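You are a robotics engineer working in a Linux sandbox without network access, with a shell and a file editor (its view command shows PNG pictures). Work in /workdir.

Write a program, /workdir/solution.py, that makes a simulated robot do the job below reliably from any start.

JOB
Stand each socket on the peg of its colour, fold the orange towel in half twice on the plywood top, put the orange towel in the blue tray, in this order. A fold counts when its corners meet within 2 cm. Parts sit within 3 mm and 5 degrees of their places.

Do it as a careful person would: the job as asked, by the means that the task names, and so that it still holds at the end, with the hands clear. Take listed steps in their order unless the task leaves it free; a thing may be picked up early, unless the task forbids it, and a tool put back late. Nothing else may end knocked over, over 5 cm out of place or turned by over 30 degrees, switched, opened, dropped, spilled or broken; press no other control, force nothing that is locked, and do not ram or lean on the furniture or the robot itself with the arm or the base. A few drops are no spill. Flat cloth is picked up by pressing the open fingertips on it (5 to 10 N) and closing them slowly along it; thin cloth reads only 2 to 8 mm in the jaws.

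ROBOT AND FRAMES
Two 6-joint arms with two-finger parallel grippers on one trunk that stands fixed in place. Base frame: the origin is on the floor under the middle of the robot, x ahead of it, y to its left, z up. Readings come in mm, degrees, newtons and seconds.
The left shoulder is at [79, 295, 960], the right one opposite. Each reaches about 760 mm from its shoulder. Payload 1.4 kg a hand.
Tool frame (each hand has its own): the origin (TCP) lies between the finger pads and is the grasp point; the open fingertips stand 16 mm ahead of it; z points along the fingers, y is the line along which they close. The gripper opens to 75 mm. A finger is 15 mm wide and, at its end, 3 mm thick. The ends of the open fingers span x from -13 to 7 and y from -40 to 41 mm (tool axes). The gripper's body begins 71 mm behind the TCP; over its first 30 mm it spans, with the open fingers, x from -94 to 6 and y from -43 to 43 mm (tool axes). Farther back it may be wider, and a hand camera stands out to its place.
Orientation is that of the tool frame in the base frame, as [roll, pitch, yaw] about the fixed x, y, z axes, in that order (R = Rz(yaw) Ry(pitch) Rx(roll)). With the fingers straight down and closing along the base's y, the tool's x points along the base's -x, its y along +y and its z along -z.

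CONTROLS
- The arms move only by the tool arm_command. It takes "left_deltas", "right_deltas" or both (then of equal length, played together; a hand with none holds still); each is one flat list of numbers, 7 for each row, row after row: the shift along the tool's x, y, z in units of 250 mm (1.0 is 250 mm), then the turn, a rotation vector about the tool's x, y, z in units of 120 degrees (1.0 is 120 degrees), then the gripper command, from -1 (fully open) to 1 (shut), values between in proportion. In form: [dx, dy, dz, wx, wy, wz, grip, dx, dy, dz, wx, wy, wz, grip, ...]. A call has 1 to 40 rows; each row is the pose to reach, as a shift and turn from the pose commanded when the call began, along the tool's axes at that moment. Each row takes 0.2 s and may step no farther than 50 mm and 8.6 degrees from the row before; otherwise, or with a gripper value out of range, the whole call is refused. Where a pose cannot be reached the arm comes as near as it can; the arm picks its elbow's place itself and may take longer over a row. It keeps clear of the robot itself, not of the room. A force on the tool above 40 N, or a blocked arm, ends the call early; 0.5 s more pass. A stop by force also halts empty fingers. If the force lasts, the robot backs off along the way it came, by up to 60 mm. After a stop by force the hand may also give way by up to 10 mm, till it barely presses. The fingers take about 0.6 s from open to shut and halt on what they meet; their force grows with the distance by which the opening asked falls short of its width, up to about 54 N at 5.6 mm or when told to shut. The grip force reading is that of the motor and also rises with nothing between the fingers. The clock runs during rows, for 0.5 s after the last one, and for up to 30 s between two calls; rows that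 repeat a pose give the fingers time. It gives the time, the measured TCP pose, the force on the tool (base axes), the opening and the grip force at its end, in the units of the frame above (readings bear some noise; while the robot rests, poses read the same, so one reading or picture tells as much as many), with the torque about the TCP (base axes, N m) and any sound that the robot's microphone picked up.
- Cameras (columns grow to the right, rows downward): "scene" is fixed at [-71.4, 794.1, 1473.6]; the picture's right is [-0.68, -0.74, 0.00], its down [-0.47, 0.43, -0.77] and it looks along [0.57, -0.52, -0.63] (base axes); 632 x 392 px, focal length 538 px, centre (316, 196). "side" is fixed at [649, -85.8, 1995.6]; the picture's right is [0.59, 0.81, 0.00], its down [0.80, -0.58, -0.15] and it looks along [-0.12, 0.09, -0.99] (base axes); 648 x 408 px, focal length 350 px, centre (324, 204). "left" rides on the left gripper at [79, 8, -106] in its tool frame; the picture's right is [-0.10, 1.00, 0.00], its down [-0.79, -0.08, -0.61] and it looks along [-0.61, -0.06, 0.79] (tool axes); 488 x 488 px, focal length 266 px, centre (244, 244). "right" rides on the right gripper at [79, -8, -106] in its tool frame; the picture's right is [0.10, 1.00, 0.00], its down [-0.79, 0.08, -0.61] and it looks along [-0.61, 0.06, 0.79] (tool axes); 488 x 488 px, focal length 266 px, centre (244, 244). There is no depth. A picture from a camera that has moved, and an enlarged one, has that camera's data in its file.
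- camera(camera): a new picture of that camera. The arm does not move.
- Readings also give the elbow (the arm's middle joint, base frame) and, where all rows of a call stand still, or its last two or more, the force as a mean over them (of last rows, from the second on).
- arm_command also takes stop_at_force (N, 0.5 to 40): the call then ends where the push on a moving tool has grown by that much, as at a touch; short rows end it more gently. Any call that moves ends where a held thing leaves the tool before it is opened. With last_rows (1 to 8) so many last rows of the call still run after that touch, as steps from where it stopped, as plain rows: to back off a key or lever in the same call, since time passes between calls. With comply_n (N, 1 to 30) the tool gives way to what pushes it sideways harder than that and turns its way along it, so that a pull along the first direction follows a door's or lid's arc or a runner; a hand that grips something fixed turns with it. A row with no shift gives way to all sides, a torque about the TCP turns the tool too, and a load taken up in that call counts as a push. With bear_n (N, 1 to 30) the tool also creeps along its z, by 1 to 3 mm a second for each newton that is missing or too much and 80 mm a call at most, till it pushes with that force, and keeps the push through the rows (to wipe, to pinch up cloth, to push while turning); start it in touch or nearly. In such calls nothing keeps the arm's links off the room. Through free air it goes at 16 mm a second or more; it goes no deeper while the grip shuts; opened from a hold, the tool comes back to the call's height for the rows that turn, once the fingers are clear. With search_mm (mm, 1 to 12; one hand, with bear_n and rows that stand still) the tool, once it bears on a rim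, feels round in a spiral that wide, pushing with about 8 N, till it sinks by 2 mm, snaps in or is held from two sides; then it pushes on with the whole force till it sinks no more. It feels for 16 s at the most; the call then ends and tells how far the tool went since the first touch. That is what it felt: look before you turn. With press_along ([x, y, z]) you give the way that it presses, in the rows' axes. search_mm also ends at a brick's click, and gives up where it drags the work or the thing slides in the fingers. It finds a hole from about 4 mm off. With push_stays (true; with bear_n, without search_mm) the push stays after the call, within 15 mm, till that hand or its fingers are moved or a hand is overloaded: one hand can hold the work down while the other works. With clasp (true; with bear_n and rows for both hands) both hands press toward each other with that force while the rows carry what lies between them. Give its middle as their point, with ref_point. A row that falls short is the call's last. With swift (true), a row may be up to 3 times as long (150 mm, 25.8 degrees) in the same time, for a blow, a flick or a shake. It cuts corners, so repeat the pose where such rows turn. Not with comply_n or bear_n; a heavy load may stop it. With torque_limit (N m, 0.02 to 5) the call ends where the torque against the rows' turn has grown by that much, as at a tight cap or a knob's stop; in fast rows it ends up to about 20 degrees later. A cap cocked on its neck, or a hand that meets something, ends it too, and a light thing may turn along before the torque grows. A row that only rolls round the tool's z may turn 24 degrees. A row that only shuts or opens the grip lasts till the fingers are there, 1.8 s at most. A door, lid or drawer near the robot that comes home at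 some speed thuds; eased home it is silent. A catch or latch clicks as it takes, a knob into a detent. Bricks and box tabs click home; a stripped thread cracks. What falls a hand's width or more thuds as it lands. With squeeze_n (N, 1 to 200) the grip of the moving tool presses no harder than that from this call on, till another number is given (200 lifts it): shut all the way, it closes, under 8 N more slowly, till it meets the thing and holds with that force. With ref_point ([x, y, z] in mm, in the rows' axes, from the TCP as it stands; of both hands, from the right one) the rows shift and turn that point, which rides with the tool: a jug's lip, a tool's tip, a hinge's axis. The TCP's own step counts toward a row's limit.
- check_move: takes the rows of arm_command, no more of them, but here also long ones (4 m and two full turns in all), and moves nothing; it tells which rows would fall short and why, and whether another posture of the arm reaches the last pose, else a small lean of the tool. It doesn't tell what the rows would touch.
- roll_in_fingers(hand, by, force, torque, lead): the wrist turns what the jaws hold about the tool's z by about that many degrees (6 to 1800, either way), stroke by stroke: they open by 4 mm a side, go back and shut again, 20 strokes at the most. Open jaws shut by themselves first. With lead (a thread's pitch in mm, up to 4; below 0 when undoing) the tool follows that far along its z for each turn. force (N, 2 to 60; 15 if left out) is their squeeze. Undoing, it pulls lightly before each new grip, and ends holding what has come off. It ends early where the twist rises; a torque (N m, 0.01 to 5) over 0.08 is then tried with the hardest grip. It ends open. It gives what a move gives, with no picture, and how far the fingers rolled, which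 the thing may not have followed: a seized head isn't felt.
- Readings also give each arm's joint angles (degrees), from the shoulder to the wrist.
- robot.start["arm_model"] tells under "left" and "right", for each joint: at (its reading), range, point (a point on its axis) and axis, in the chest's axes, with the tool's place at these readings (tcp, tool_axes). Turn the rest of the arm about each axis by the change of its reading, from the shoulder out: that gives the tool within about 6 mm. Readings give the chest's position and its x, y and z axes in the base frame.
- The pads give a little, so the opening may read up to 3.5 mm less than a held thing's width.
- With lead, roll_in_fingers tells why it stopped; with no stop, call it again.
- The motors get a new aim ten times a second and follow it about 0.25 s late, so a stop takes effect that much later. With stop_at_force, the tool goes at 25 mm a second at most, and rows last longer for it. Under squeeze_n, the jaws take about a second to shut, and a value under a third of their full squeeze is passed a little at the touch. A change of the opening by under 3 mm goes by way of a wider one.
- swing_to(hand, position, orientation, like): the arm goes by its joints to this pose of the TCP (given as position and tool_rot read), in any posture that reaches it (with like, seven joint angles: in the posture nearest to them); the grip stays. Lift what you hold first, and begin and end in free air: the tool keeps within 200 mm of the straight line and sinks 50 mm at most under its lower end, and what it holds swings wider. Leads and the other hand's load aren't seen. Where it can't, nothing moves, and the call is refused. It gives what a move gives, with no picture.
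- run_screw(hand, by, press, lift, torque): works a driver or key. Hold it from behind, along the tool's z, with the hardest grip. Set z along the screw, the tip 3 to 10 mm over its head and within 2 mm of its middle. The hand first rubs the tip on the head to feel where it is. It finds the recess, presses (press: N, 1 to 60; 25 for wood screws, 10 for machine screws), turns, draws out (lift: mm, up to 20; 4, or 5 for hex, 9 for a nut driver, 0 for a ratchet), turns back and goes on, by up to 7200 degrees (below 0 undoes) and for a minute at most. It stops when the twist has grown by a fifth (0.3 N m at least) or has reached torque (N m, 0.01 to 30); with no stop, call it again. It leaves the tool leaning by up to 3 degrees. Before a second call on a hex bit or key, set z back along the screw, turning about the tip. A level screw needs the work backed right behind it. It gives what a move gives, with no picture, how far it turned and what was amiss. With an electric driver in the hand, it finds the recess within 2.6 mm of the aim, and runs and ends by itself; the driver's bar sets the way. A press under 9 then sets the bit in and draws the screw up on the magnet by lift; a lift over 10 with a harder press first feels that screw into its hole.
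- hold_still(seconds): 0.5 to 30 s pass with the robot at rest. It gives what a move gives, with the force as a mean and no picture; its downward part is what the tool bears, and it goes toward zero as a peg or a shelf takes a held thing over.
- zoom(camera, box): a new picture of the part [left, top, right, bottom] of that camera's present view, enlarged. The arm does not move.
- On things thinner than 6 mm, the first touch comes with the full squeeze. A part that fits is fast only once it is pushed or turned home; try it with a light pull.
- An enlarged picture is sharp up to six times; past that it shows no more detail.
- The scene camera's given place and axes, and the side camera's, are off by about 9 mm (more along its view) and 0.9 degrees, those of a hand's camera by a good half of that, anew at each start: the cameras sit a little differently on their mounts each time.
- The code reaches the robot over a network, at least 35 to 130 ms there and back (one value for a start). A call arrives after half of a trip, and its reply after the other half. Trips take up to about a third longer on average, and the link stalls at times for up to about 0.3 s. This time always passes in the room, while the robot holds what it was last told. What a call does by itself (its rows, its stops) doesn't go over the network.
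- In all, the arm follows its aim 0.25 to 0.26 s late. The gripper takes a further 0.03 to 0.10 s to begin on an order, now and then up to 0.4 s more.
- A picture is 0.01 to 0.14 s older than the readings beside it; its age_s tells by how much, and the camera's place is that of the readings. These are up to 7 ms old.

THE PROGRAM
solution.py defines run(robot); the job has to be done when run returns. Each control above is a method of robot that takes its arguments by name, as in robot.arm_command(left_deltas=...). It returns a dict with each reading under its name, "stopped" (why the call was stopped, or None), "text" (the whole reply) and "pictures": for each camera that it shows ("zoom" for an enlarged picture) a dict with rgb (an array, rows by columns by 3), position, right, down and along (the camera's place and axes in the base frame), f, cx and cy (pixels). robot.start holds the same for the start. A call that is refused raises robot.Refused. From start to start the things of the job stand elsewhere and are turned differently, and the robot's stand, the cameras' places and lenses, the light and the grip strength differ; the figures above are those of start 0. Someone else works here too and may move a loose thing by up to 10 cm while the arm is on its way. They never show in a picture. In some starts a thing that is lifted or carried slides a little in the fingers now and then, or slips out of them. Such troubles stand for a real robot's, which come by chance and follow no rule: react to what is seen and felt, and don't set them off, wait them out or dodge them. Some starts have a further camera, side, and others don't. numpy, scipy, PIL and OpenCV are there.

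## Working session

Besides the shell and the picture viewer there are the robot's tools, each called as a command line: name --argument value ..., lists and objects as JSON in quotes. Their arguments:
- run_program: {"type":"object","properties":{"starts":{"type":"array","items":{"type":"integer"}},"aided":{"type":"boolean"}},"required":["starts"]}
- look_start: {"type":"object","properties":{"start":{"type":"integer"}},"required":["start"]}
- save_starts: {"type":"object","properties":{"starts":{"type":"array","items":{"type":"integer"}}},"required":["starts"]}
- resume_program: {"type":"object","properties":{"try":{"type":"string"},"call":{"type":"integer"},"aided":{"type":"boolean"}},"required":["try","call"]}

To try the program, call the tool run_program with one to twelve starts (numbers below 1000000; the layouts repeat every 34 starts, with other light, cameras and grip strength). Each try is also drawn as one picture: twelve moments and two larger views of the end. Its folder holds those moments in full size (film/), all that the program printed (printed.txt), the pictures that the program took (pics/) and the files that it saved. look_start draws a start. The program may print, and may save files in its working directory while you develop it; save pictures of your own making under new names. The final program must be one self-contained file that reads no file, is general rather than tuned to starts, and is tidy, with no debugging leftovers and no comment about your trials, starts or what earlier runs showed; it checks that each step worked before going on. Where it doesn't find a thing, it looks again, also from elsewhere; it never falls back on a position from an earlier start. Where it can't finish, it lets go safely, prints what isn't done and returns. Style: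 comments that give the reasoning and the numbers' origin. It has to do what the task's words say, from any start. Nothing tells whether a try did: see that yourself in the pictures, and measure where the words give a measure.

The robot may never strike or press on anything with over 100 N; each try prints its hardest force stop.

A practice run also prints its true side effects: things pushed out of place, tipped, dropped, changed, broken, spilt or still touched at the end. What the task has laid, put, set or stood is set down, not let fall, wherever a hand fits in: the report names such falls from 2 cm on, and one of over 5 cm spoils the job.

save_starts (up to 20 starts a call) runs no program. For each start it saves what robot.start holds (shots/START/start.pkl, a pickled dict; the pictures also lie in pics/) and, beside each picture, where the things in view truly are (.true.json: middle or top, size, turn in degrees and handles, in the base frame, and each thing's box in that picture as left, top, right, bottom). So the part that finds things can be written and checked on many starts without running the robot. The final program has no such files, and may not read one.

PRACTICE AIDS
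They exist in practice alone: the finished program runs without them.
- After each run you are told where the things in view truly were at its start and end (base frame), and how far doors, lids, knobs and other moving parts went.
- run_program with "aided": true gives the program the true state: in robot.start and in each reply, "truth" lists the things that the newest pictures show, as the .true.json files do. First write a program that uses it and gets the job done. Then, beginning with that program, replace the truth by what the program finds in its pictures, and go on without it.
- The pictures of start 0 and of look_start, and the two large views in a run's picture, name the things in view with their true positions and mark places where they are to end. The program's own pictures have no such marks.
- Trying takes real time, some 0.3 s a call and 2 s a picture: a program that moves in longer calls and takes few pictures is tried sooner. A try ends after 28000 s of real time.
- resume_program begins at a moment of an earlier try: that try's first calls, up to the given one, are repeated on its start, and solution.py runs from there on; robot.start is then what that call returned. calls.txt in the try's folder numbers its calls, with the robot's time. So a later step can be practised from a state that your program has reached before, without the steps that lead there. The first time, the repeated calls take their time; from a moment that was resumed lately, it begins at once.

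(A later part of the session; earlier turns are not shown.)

```bash
cd /workdir && ls src dev runs | head -150 && wc -l src/*.py && cat dev/final.sh dev/mk.sh
```

```text
dev:
_res.py
an.py
ba.pkl
ba.py
ba2.py
ba3.py
bands.pkl
base.py
c1.py
c2.py
c3.py
c4.py
c5.py
c6.py
c7.py
c8.py
c9.py
cal.pkl
cal2.py
cast.py
clean.py
dbg.py
e1.py
e10.py
e11.py
e12.py
e13.py
e14.py
e15.py
e16.py
e17.py
e18.py
e19.py
e2.py
e20.py
e21.py
e3.py
e4.py
e5.py
e6.py
e7.py
e8.py
e9.py
ed.py
f1.py
f2.py
f3.py
fakelog.py
final.sh
g.pkl
g1.py
g2.sh
g3.py
g4.py
k1.py
k2.py
k3.py
k4.py
k5.py
k6.py
lf.py
lib.py
mc.py
mk.sh
mkres.py
mock.py
mockall.sh
mont.py
offs.pkl
p2.py
pp.py
q1.py
q2.py
q3.py
q4.py
r1.py
s1.py
s2.py
s3.py
s4.py
s5.py
sh.py
su.py
summ.py
t1.py
t2.py
t3.py
t4.py
t5.py
t6.py
t7.py
t8.py
tile.py
u1.py
u2.py
u3.py
u4.py
u5.py
unused.py
v1.py
v2.py
vis.py
w1.py
w2.py
w3.py
wrist.py
x1.py
x2.py
x3.py
x4.py
y1.py
y2.py
y3.py
z1.py
z2.py
z3.py
z4.py
z5.py
z6.py
z7.py
zz.sh

runs:
003_start0
004_start0
005_start1
005_start16
005_start20
005_start3
005_start7
005_start9
006_start1
007_start18
007_start22
007_start3
008_start14
008_start16
008_start22
008_start24
008_start28
008_start7
009_start10
009_start17
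009_start18
009_start22
009_start24
009_start32
009_start4
009_start7
   76 src/a_head.py
  135 src/b_arm.py
  365 src/c_view.py
  140 src/d_towelview.py
  244 src/e_rig.py
  103 src/f_survey.py
   55 src/g_cloth.py
  405 src/h_sockets.py
  306 src/i_towel.py
   35 src/y_main.py
 1864 total
#!/bin/bash
cd /workdir; cat src/[a-y]_*.py | grep -v '#D$' > solution.py; python3 -m py_compile solution.py; grep -nE "VAR|note\(|gaps\(|tw\(|SPY|#D|open\(" solution.py; wc solution.py; date
#!/bin/bash
# usage: mk.sh experiment.py
cd /workdir; cat src/[a-y]_*.py dev/dbg.py dev/$1 > solution.py; python3 -m py_compile solution.py; date
```

```bash
cd /workdir && cat src/a_head.py src/b_arm.py src/c_view.py
```

```text
"""Stand seven sockets on their pegs, fold a towel in half twice and lay it in a tray.

The arms are soft and their readings are off by degrees, so each arm first calibrates itself
with its hand camera, and every grasp and placement is aimed from a fresh, close picture.
Lengths are in mm and angles in degrees, in the base frame unless a comment says otherwise.
"""
import cv2
import numpy as np
from scipy.spatial.transform import Rotation

# The sizes and colours of the things, as measured in calibrated hand camera pictures.
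TABLE = 735.0                           # height of the plywood top
COLOURS = ("orange", "purple", "yellow", "green", "blue", "red", "white")   # in the rail's order
# Hue, its spread and the least saturation of the labels and bands.
HUE = {"orange": (22, 8, .62), "purple": (280, 28, .33), "yellow": (46, 9, .62),
       "green": (125, 40, .3), "blue": (223, 20, .33), "red": (2, 10, .55)}
BAND_TINT = np.array([-54, 65, -86, -151, 112, -4])     # direction of band / steel in log colour
RADIUS = np.array([10.9, 10.9, 11.4, 12.2, 13.6, 15.3, 16.7])               # of each socket
HEIGHT = 38.0                           # of every socket
BAND = (16.0, 28.3)                     # the coloured band's edges over the socket's foot
RAIL_TOP = TABLE + 12.3
PEG_TOP = RAIL_TOP + 15
# In the rail's frame, which starts at the middle peg: its outline, pegs and square labels.
RAIL_MIDDLE, RAIL_HALF = np.array([-10, -7.5]), np.array([30, 132.5])
PEG_Y = np.array([106.8, 72.6, 37.0, 0.0, -38.4, -78.2, -119.4])
LABEL_FROM_PEG = np.array([-30.5, 8.0])
LABEL_HALF = 6.1
TOWEL_AREA = 370 * 320
TRAY_AREA = 270 * 260
TRAY_RIM = 30                           # height over the table

X, Y, Z = np.eye(3)


class Trouble(Exception):
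    """A step cannot be finished."""


def unit(v):
    return v / (np.linalg.norm(v, axis=-1, keepdims=True) + 1e-12)


def length(v):
    return np.linalg.norm(v, axis=-1)


def turn(vector):
    """Rotation matrix of a rotation vector in degrees."""
    return cv2.Rodrigues(np.radians(np.asarray(vector, float)))[0]


def turn_vector(matrix):
    return Rotation.from_matrix(matrix).as_rotvec(degrees=True)


def bearing(v):
    return np.degrees(np.arctan2(v[1], v[0]))


def wrap(angle, period=360):
    return (angle + period / 2) % period - period / 2


def at_height(point, z):
    return np.array([point[0], point[1], z], float)


def heading_of(axes):
    return wrap(bearing(axes[:, 1]) - 90)


def hand_axes(heading, lean, roll=0):
    """Tool axes: fingers down, leaning forward along `heading`, rolled about themselves."""
    return turn(heading * Z) @ turn((180 - lean) * Y) @ turn(roll * Z)


# ---------------------------------------------------------------- one arm

JOINTS = [0, 1, 3, 4, 5, 6]             # the third of the seven readings is a dummy
# Degrees per joint. FRICTION is how far a moving joint trails its command (a first guess,
# learnt on the way); PLAY is how far the link then trails the motor's reading.
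FRICTION = np.array([.2, .85, .65, .7, .52, .45])
PLAY = np.array([.14, 0, 0, 0, .06, .06])
SAG = np.array([0, .0014, 0, 0, 0, 0])  # degrees per mm of reach: the shoulder bends unread
STIFFNESS = np.array([1.4, 1.4, 1.4, .6, .18, .18])     # N m per degree off the aim
TIP = np.array([4, 0, 16.])             # between the fingers' ends, in the tool's frame


def white_balance(rgb):
    """Gains that undo a hand camera's colour cast, taken from the gripper's body at the foot
    of its picture. That is a slightly cool grey, and shows a cast a fifth more than wood does."""
    rows, columns = rgb.shape[:2]
    body = rgb[int(.82 * rows):int(.96 * rows), int(.39 * columns):int(.61 * columns)].mean((0, 1)) + 1e-3
    return np.clip([.97, 1, 1.01] * (body[1] / body), .6, 1.6) ** .8


class Arm:
    """Kinematics of one arm, with what is known of its errors and its friction."""

    def __init__(self, start, name):
        self.name, self.side = name, 1 if name == "left" else -1
        model, chest = start["arm_model"][name], np.array(start["chest position"])
        self.zero, self.limits, points, axes = (
            np.array(model[key])[JOINTS] for key in ("at", "range", "point", "axis"))
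        self.points, self.axes = points + chest, unit(axes)
        self.base = self.points[0]
        self.tcp = np.array(model["tcp"]) + chest
        self.tool = Rotation.from_matrix(np.array(model["tool_axes"]).T).as_matrix()
        picture = start["pictures"][name]
        self.lens = self.tool.T @ (picture["position"] - self.tcp)
        self.lens_axes = self.tool.T @ np.array([picture[k] for k in ("right", "down", "along")]).T
        self.gains = white_balance(picture["rgb"])
        self.set_errors(np.zeros(13))
        self.friction = FRICTION.copy()
        self.way = np.zeros(6)          # from -1 to 1: against which side friction holds
        self.grip = -1.0
        self.read(start)
        self.aim = self.joints.copy()

    def read(self, reply):
        """Take in a reply. The joints come from the tool's pose, which has more digits."""
        axes = Rotation.from_euler("xyz", reply[self.name + "_tool_rot"], degrees=True).as_matrix()
        rough = np.array(reply[self.name + "_joint angles"])[JOINTS]
        self.joints = self.solve(np.array(reply[self.name + "_position"]), axes, rough, -3)[0]
        self.width = reply[self.name + "_gripper_width"]
        self.force = np.array(reply[self.name + "_ft_force"])

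    def forward(self, joints):
        """Tool place, tool axes and Jacobian (mm and degrees per degree) of an ideal arm."""
        rotation, shift, points, axes = np.eye(3), np.zeros(3), [], []
        for point, axis, angle in zip(self.points, self.axes, joints - self.zero):
            points.append(rotation @ point + shift)
            axes.append(rotation @ axis)
            rotation = rotation @ turn(axis * angle)
            shift = points[-1] - rotation @ point
        place, axes = rotation @ self.tcp + shift, np.array(axes)
        return place, rotation @ self.tool, np.vstack([np.radians(np.cross(axes, place - points)).T, axes.T])

    def solve(self, place, axes, joints, margin=0):
        """Joints of an ideal arm for this pose, and whether they reach it."""
        weight = np.array([1, 1, 1, 4, 4, 4])           # a degree counts like 4 mm
        for _ in range(25):
            here, frame, jacobian = self.forward(joints)
            error = np.r_[place - here, turn_vector(axes @ frame.T)] * weight
            if abs(error).max() < .02:
                return joints, True
            jacobian *= weight[:, None]
            step = np.linalg.solve(jacobian.T @ jacobian + .01 * np.eye(6), jacobian.T @ error)
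            joints = np.clip(joints + step * min(1, 25 / abs(step).max()),
                             self.limits[:, 0] + margin, self.limits[:, 1] - margin)
        return joints, False

    def set_errors(self, errors):
        """Six joint offsets, the camera's shift and turn on its mount, and a height offset.

        The readings are right about the tool's place in the start posture, however askew
        the wrist is, so what the offsets would add there is taken off everywhere.
        """
        self.errors = errors
        self.shift = self.tcp - self.forward(self.zero + errors[:6])[0] + errors[12] * Z
        # A wrist that is bent farther than it reads, or may be, has that much less way to go.
        self.top = self.limits[:, 1] - np.eye(6)[3] * (max(errors[3] - 3, 0) if errors.any() else 6)

    def true_pose(self, joints, way):
        place, axes, _ = self.forward(joints + self.bend(self.forward(joints)[0]) - PLAY * way)
        return place + self.shift, axes

    def bend(self, place):
        """True joint angles less their readings."""
        return self.errors[:6] + SAG * (length((place - self.base)[:2]) - 400)

    def joints_for(self, place, axes, near=None, margin=1):
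        """The readings at which the tool truly has this pose, and whether it can."""
        bend = self.bend(place)
        if near is None:
            near = np.array([-self.side * bearing(place - self.base), 35, 85, 40, 90, 0])
        joints, reached = self.solve(place - self.shift, axes, near + bend, -8)
        within = np.clip(joints - bend, self.limits[:, 0] + margin, self.top - margin)
        return within, reached and np.allclose(within, joints - bend) and within[2] > 7 * margin

    def reaches(self, place, axes, margin=5):
        return self.joints_for(place, axes, margin=margin)[1]

    def pose(self):
        """Where the tool truly is."""
        return self.true_pose(self.joints, self.way)

    def mount(self):
        return self.lens + self.errors[6:9], turn(self.errors[9:12]) @ self.lens_axes

    def camera(self, joints, way):
        (place, axes), (lens, lens_axes) = self.true_pose(joints, way), self.mount()
        return place + axes @ lens, axes @ lens_axes


def tip_pose(arm, tip, axes):
    """The pose with the fingertips at `tip`, leaning outward as far as the reach demands."""
    hinge = np.cross(unit(at_height(tip - arm.base, 0)), Z)
    for margin in 5, 3:
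        for lean in range(0, 41, 3):    # any more would bring the camera down to the tray's rim
            leaning = turn(lean * hinge) @ axes
            if arm.reaches(tip - leaning @ TIP, leaning, margin):
                return tip - leaning @ TIP, leaning
    raise Trouble(f"the {arm.name} arm does not reach far enough")


def tip_of(arm):
    place, axes = arm.pose()
    return place + axes @ TIP


# ---------------------------------------------------------------- pictures

class View:
    """A picture together with the place and axes of its camera."""

    def __init__(self, picture, arm=None):
        balanced = picture["rgb"] * (arm.gains if arm else 1)
        self.rgb = cv2.GaussianBlur(balanced.astype(np.float32), (0, 0), 0.7)
        self.hsv = cv2.cvtColor(self.rgb / 255, cv2.COLOR_RGB2HSV)
        self.f = picture["f"]
        self.centre = np.array([picture["cx"], picture["cy"]]) - 0.5   # of pixel middles
        self.size = np.array(self.rgb.shape[1::-1])
        self.place = np.array(picture["position"], float)
        self.axes = np.array([picture[k] for k in ("right", "down", "along")], float).T
        self.arm = arm
        if arm:
            self.joints, self.way = arm.joints.copy(), arm.way.copy()
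            self.update()

    def update(self):
        """Place a hand camera by the arm's present calibration."""
        self.place, self.axes = self.arm.camera(self.joints, self.way)

    def project(self, points, pose=None):
        place, axes = pose or (self.place, self.axes)
        local = (np.asarray(points) - place) @ axes
        return local[..., :2] / np.maximum(local[..., 2:], 1) * self.f + self.centre

    def ray(self, pixels):
        flat = (np.asarray(pixels, float) - self.centre) / self.f
        return np.concatenate([flat, np.ones(flat.shape[:-1] + (1,))], -1) @ self.axes.T

    def cast(self, pixels, z):
        """Where the pixels' rays meet the level z."""
        ray = self.ray(pixels)
        return self.place + ray * (z - self.place[2]) / np.minimum(ray[..., 2:], -1e-3)

    def shows(self, pixels, margin=2):
        return ((pixels > margin) & (pixels < self.size - 1 - margin)).all(-1)

    def sample(self, image, pixels, how=cv2.INTER_LINEAR):
        grid = pixels.reshape(len(pixels), -1, 2).astype(np.float32)
        found = cv2.remap(image, grid, None, how, borderMode=cv2.BORDER_REPLICATE)
        return found.reshape(pixels.shape[:-1] + image.shape[2:])

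    def likeness(self, colour):
        """From 0 to 1 for each pixel: how well it matches a band's or label's colour."""
        hue, saturation, value = cv2.split(self.hsv)
        if colour == "white":
            return np.clip((.3 - saturation) / .08, 0, 1) * np.clip((value - .3) / .1, 0, 1)
        middle, spread, least = HUE[colour]
        return (np.clip(2.5 - 2 * np.abs(wrap(hue - middle)) / spread, 0, 1)
                * np.clip(.5 + (saturation - least) / .12, 0, 1) * np.clip((value - .1) / .06, 0, 1))

    def edges(self, points, along, outward, tint, reach):
        """Find a model's edges to a fraction of a pixel.

        Across each projected edge point, look within `reach` pixels for the steepest
        outward fall of the colour `tint`. Gives pixels, their normals, and which count.
        """
        pixels = self.project(points)
        tangent = unit(self.project(points + .05 * along) - pixels)
        normal = tangent[:, ::-1] * [1, -1]
        normal *= np.sign(((self.project(points + .05 * outward) - pixels) * normal).sum(1))[:, None]
        steps = np.arange(-reach - .5, reach + .51, .25)
        line = pixels[:, None] + steps[:, None] * normal[:, None]
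        profile = sum(self.sample(self.rgb, line + side * tangent[:, None], cv2.INTER_CUBIC)
                      for side in (-1, 0, 1)) / 3
        profile = (profile * np.broadcast_to(tint, points.shape)[:, None]).sum(2)
        fall, steps = profile[:, :-4] - profile[:, 4:], steps[2:-2]
        peak = np.argmax(fall * np.exp(-.3 * (steps / reach) ** 2), 1)
        height = fall[np.arange(len(peak)), peak]
        weight = np.clip(fall - .6 * height[:, None], 0, None) * (abs(steps - steps[peak, None]) < 2) + 1e-9
        offset = (weight * steps).sum(1) / weight.sum(1)
        good = (height > 4) & (peak > 0) & (peak < len(steps) - 1) & self.shows(pixels, reach)
        return pixels + offset[:, None] * normal, normal, good


def robust_fit(residuals, start, prior, scale, rounds=4):
    """Gauss-Newton that gives outliers little say; `prior(x)` is in standard deviations."""
    x = np.array(start, float)
    for _ in range(rounds):
        weight = 1 / (1 + (residuals(x) / scale) ** 2) / scale

        def weighted(v):
            return np.r_[residuals(v) * weight, prior(v)]
        now = weighted(x)
        slope = np.array([(weighted(x + 1e-3 * e) - now) / 1e-3 for e in np.eye(len(x))]).T
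        x -= np.linalg.lstsq(slope, now, rcond=None)[0]
    return x


# ---------------------------------------------------------------- the rail

class Rail:
    """The peg rail, given by its middle peg's x and y and its turn."""

    def __init__(self, pose):
        self.pose = np.array(pose, float)
        self.axes = turn(pose[2] * Z)
        self.pegs = at_height(pose, RAIL_TOP) + np.outer(PEG_Y, self.axes[:, 1])
        self.labels = self.pegs + self.axes[:, :2] @ LABEL_FROM_PEG

    def spot(self, x, y):
        """The point of the table so far behind and left of the middle peg."""
        return at_height(self.pose, TABLE) + self.axes @ [x, y, 0]

    def covers(self, points, margin=0):
        local = ((points - self.pegs[3]) @ self.axes)[..., :2]
        return (abs(local - RAIL_MIDDLE) < RAIL_HALF + margin).all(-1)


def label_spots(view):
    """Patches of a label's colour and about its size, with black around them."""
    spots = []
    value = view.hsv[..., 2]
    for index, colour in enumerate(COLOURS[:-1]):       # white is too like the numerals
        count, patches, stats, middles = cv2.connectedComponentsWithStats(
            (view.likeness(colour) > .5).astype(np.uint8))
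        for k in np.flatnonzero(stats[1:count, 4] >= 6) + 1:
            here, right, down = view.cast(middles[k] + [[0, 0], [1, 0], [0, 1]], RAIL_TOP)
            area = stats[k, 4] * length(np.cross(right - here, down - here))
            if 50 < area < 400:
                patch = (patches == k).astype(np.uint8)
                around = cv2.dilate(patch, np.ones((7, 7))) > cv2.dilate(patch, np.ones((3, 3)))
                if np.median(value[around]) < .85 * np.median(value[patch > 0]):
                    spots.append((index, here))
    return spots


def label_middle(view, guess, axes):
    """The pixel at the middle of the square label near `guess`, or None if it is hidden."""
    sides = [(sign * axes[:, k], axes[:, 1 - k]) for k in (0, 1) for sign in (1, -1)]
    outward, along = (np.repeat([side[k] for side in sides], 5, 0) for k in (0, 1))
    outline = LABEL_HALF * (outward + along * np.tile(np.linspace(-.6, .6, 5), 4)[:, None])
    per_mm = view.f / length(guess - view.place)
    fit = np.zeros(5)                   # shift in x and y; growth and shear by blur and camera error

    def model(v):
        return guess + at_height(v, 0) + outline @ [[1 + v[2], v[4], 0], [v[4], 1 + v[3], 0], Z]
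    for reach in (3, 1.5):
        colour = view.sample(view.rgb, view.project([guess + at_height(fit, 0)]))[0]
        # Without its grey part, a colour does not blur into the white numeral beside it.
        tint = unit(colour - colour.mean() * (np.ptp(colour) > .3 * colour.max()))
        found, normal, good = view.edges(model(fit), along, outward, tint, max(2, reach * per_mm))

        def misfit(v):
            return ((view.project(model(v)) - found) * normal).sum(1) * good
        fit = robust_fit(misfit, fit, lambda v: v / [5, 5, .1, .1, .05], reach * per_mm / 3)
    agree = (good & (abs(misfit(fit)) < max(.6, .5 * per_mm))).reshape(4, 5).sum(1)
    if agree.min() >= 2 and agree.sum() >= 14 and abs(fit[2:4]).max() < .27:
        return view.project(guess + at_height(fit, 0))
    return None


def find_labels(view):
    """The rail's labels as {colour index: pixel}; empty if fewer than three are seen.

    Two patches fix a row; the row that most patches fit, at the true scale, is the
    rail. The leaflet prints the same row smaller, and with no wood in front of it.
    """
    spots = label_spots(view)
    best, best_score = None, 2
    for i, first in spots:
        for j, second in spots:
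            step = (first - second) / (PEG_Y[i] - PEG_Y[j] + 1e-9)
            if j <= i or not .78 < length(step) < 1.25:
                continue
            row = first + np.outer(PEG_Y - PEG_Y[i], step)
            matched = {k: p for k, p in spots if length(p - row[k]) < 5}
            score = len(matched) - 4 * abs(length(step) - 1)
            if score > best_score and np.median(
                    view.sample(view.hsv, view.project(row + 32 * np.cross(Z, step)))[:, 1]) > .25:
                best, best_score = (row, matched, unit(step)), score
    if best is None:
        return {}
    row, matched, along = best
    axes = np.array([np.cross(along, Z), along, Z]).T
    found = {k: label_middle(view, matched.get(k, row[k]), axes) for k in range(len(COLOURS))}
    found = {k: pixel for k, pixel in found.items() if pixel is not None}
    return found if len(found) >= 3 else {}


def rail_from(view, labels):
    """The rail that puts its labels where this view shows them."""
    points = view.cast(list(labels.values()), RAIL_TOP)
    along, middle = np.polyfit(PEG_Y[list(labels)], points[:, :2], 1)
    yaw = bearing(along) - 90
    return Rail([*(middle - turn(yaw * Z)[:2, :2] @ LABEL_FROM_PEG), yaw])


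# ---------------------------------------------------------------- sockets in pictures

# A socket's flank mirrors the wood, so only its flat end and its band show well. Blue
# less 0.4 red is near zero on wood, towel and dark things, and high on bare steel.
STEEL = np.array([-.4, 0, 1], np.float32)


def spokes(view, foot, axis, angles):
    """Unit vectors round a socket's axis; angle 0 faces the camera."""
    sight = view.place - foot
    facing = unit(sight - (sight * axis).sum(-1, keepdims=True) * axis)
    a = np.radians(angles)[:, None]
    return np.cos(a) * facing[..., None, :] + np.sin(a) * np.cross(axis, facing)[..., None, :]


def flank(view, foot, axis, radius, heights):
    """Pixels on the near side of one or many sockets, at these heights over the foot."""
    around = radius * spokes(view, foot, axis, np.linspace(-50, 50, 7))
    return view.project(np.concatenate(
        [(foot + h * axis)[..., None, :] + around for h in heights], -2))


def ring_scores(view, middle, half, radii):
    """How much each place round `middle` looks like a steel disc's centre, per radius.

    The picture is laid out on the level of `middle` at 1 mm a cell, where the end of a
    standing socket is a true circle. Gives the cells' places and scores up to 1.
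    """
    pad = 19
    xs, ys = (middle[k] + np.arange(-half[k] - pad, half[k] + pad + 1.) for k in (0, 1))
    cells = np.stack(np.meshgrid(xs, ys, [middle[2]]), -1)[:, :, 0]
    pixels = view.project(cells)
    steel = view.sample(view.rgb @ STEEL, pixels)
    inner = np.s_[pad:-pad, pad:-pad]
    size, centre = steel[inner].shape[::-1], (np.array(steel.shape[::-1]) - 1) / 2
    angles = np.linspace(0, 2 * np.pi, 20, endpoint=False)
    scores = []
    for radius in radii:
        falls = [cv2.getRectSubPix(steel, size, tuple(centre + (radius - 1) * way))
                 - cv2.getRectSubPix(steel, size, tuple(centre + (radius + 1.3) * way))
                 for way in np.c_[np.cos(angles), np.sin(angles)]]
        scores.append(np.clip(np.array(falls) / 16, -1, 1).mean(0))
    return cells[inner], np.array(scores) * view.shows(pixels[inner])


def fit_socket(view, index, foot, axis, slack):
    """Fit a socket's end and band to the picture's edges.

    `slack` is how far off the guess may be: mm in x, y and z, degrees about x, y and z.
    Gives the foot, the axis and the share of the edges that agree.
    """
    radius, pivot = RADIUS[index], foot + 28 * axis
    per_mm = view.f / length(pivot - view.place)
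    whole = spokes(view, foot, axis, np.arange(0, 360, 10))
    near = spokes(view, foot, axis, np.arange(-70, 71, 10))
    band, steel = (np.median(view.sample(view.rgb, flank(view, foot, axis, radius, h)), 0)
                   for h in ((21, 26), (12, 34)))
    parts = [(near, BAND[0], -axis, unit(band - steel)), (near, BAND[1], axis, unit(band - steel))]
    for height, out in ((HEIGHT, axis), (0, -axis)):
        if unit(view.place - foot - height * axis) @ out > .12:
            parts.append((whole, height, whole, STEEL))
    points = np.vstack([foot + h * axis + radius * ring for ring, h, _, _ in parts]) - pivot
    along = np.vstack([np.cross(axis, part[0]) for part in parts])
    outward, tint = (np.vstack([np.broadcast_to(part[k], part[0].shape) for part in parts])
                     for k in (2, 3))

    def model(v):
        return pivot + v[:3] + points @ turn(v[3:]).T
    fit = np.zeros(6)
    for reach in (2, 1.2, .8):
        found, normal, good = view.edges(model(fit), along, outward, tint, max(1.75, reach * per_mm))

        def misfit(v):
            return ((view.project(model(v)) - found) * normal).sum(1) * good
        fit = robust_fit(misfit, fit, lambda v: v / slack, max(.5, reach * per_mm / 3))
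    agree = np.mean(good & (abs(misfit(fit)) < max(.7, .35 * per_mm)))
    axis = turn(fit[3:]) @ axis
    return pivot + fit[:3] - 28 * axis, axis, agree


def paler(view, band, bare):
    """From 0 to 1: whether the pixels `band` are white, that is, far paler than the steel."""
    band, bare = (np.percentile(view.sample(view.rgb, pixels).min(-1), 30, -1) for pixels in (band, bare))
    return np.clip((band / (bare + 1) - 1.2) / .5, 0, 1)


def band_matches(view, band, bare):
    """From 0 to 1 for each colour: how well it fits the band of a standing socket.

    Light from the wood tints band and steel alike, so their ratio keeps the band's colour.
    """
    red, green, blue = np.log((np.median(view.sample(view.rgb, band), 0) + 5)
                              / (np.median(view.sample(view.rgb, bare), 0) + 5))
    tint = np.array([red - green, blue - green])
    coloured = np.clip((length(tint) - .15 - .3 * max(green, 0)) / .2, 0, 1)
    nearness = np.clip(1.5 - abs(wrap(bearing(tint) - BAND_TINT)) / 20, 0, 1)
    return np.r_[coloured * nearness, (1 - coloured) * paler(view, band, bare)]


def standing_sockets(view, middle, half, ignore=(), flipped=False):
    """Sockets that stand within `half` of `middle`, on its level: {colour index: (foot, score)}.

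    One that is `flipped` stands on its head, and so wears its band lower.
    """
    heights = ((12, 14), (25,)) if flipped else ((22, 25), (10,))       # on the band, and off it
    radii = np.array([10.5, 11.5, 13, 14.6, 16])
    cells, scores = ring_scores(view, middle + HEIGHT * Z, half, radii)
    score = scores.max(0).astype(np.float32)
    peaks = (score > .6) & (score == cv2.dilate(score, np.ones((19, 19))))
    found = {}
    for row, column in zip(*np.nonzero(peaks)):
        foot, radius = cells[row, column] - HEIGHT * Z, radii[scores[:, row, column].argmax()]
        top = view.project(cells[row, column])
        if any(length(view.cast(top, other[2] + HEIGHT) - HEIGHT * Z - other) < 15 for other in ignore):
            continue
        band, bare = (flank(view, foot, Z, radius, h) for h in heights)
        match = band_matches(view, band, bare) * (abs(RADIUS - radius) < 2.3)
        index = int(match.argmax())
        merit = score[row, column] ** 2 * match[index] * min(1, length(band[3] - bare[3]) / 5)   # 0 from above
        if match[index] > .4 and view.shows(bare).all() and merit > found.get(index, (0, .2))[1]:
            found[index] = foot, merit
    return found


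def steel_and_ground(view, rail):
    """From 0 to 1 for each pixel: whether it may be a lying socket's flank, which mirrors the
    grey ceiling and is brighter than the rail, and whether it is the bare table or rail."""
    pixels, value = np.stack(np.meshgrid(*map(np.arange, view.size)), -1), view.hsv[..., 2]
    on_rail = rail.covers(view.cast(pixels, RAIL_TOP), 4) | rail.covers(view.cast(pixels, TABLE), 4)
    steel = np.clip((view.rgb[..., 2] / (view.rgb[..., 0] + 1) - .72) / .12, 0, 1)
    if on_rail.any():
        steel[on_rail & (value < 1.3 * np.median(value[on_rail]))] = 0
    return steel, np.maximum(wood_mask(view), on_rail * (1 - steel))


def lying_socket(view, index, middle, reach, rail):
    """The likeliest socket on its side within `reach` of `middle`: foot, axis and score.

    Bare steel runs from the band to both ends, the longer part to the foot, and no farther.
    """
    radius, (steel, ground) = RADIUS[index], steel_and_ground(view, rail)
    blur = np.clip(2.5 * length(middle - view.place) / view.f, 1.5, 4.5)       # mm
    likeness = view.likeness(COLOURS[index])

    def grid(centre, half, step):
        steps = np.arange(-half, half + .1, step)
        return centre + np.stack(np.meshgrid(steps, steps, [0]), -1).reshape(-1, 3)

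    def best_of(bands, headings):
        axes = np.tile([turn(heading * Z) @ X for heading in headings], (len(bands), 1))
        feet = np.repeat(bands, len(headings), 0) - np.mean(BAND) * axes
        band, bare, beyond = (flank(view, feet, axes, radius, heights) for heights in (
            (BAND[0] + blur, BAND[1] - blur), (blur, BAND[0] - blur, BAND[1] + blur, HEIGHT - blur),
            (-2 - blur, HEIGHT + 2 + blur)))
        beside = view.project((feet + np.mean(BAND) * axes)[:, None]
                              + (radius + 2 + blur) * spokes(view, feet, axes, [-90, 90]))
        match = view.sample(likeness, band).mean(-1)
        if COLOURS[index] == "white":   # counts for less, as paper and glints are white too
            match *= .6 * paler(view, band, bare)
        around = (view.sample(ground, beyond).mean(-1) * 2 + view.sample(ground, beside).mean(-1)) / 3
        both_ends = view.sample(steel, bare).reshape(len(feet), 2, -1).mean(-1).prod(-1)
        scores = match * both_ends * around ** 2 * view.shows(beyond).all(-1)
        best = scores.argmax()
        return feet[best], axes[best], scores[best]
    bands = grid(middle + radius * Z, reach, 3)
    bands[:, 2] = np.where(rail.covers(bands), RAIL_TOP, TABLE) + radius
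    near_ground = cv2.blur(ground, (int(60 * view.f / length(middle - view.place)),) * 2) > .3
    bands = bands[view.sample(likeness * near_ground, view.project(bands)) * view.shows(view.project(bands)) > .5]
    if not len(bands):
        return None, None, 0
    foot, axis, _ = best_of(bands[::len(bands) // 600 + 1], range(0, 360, 20))
    return best_of(grid(foot + np.mean(BAND) * axis, 3, 1), range(0, 360, 4))
```

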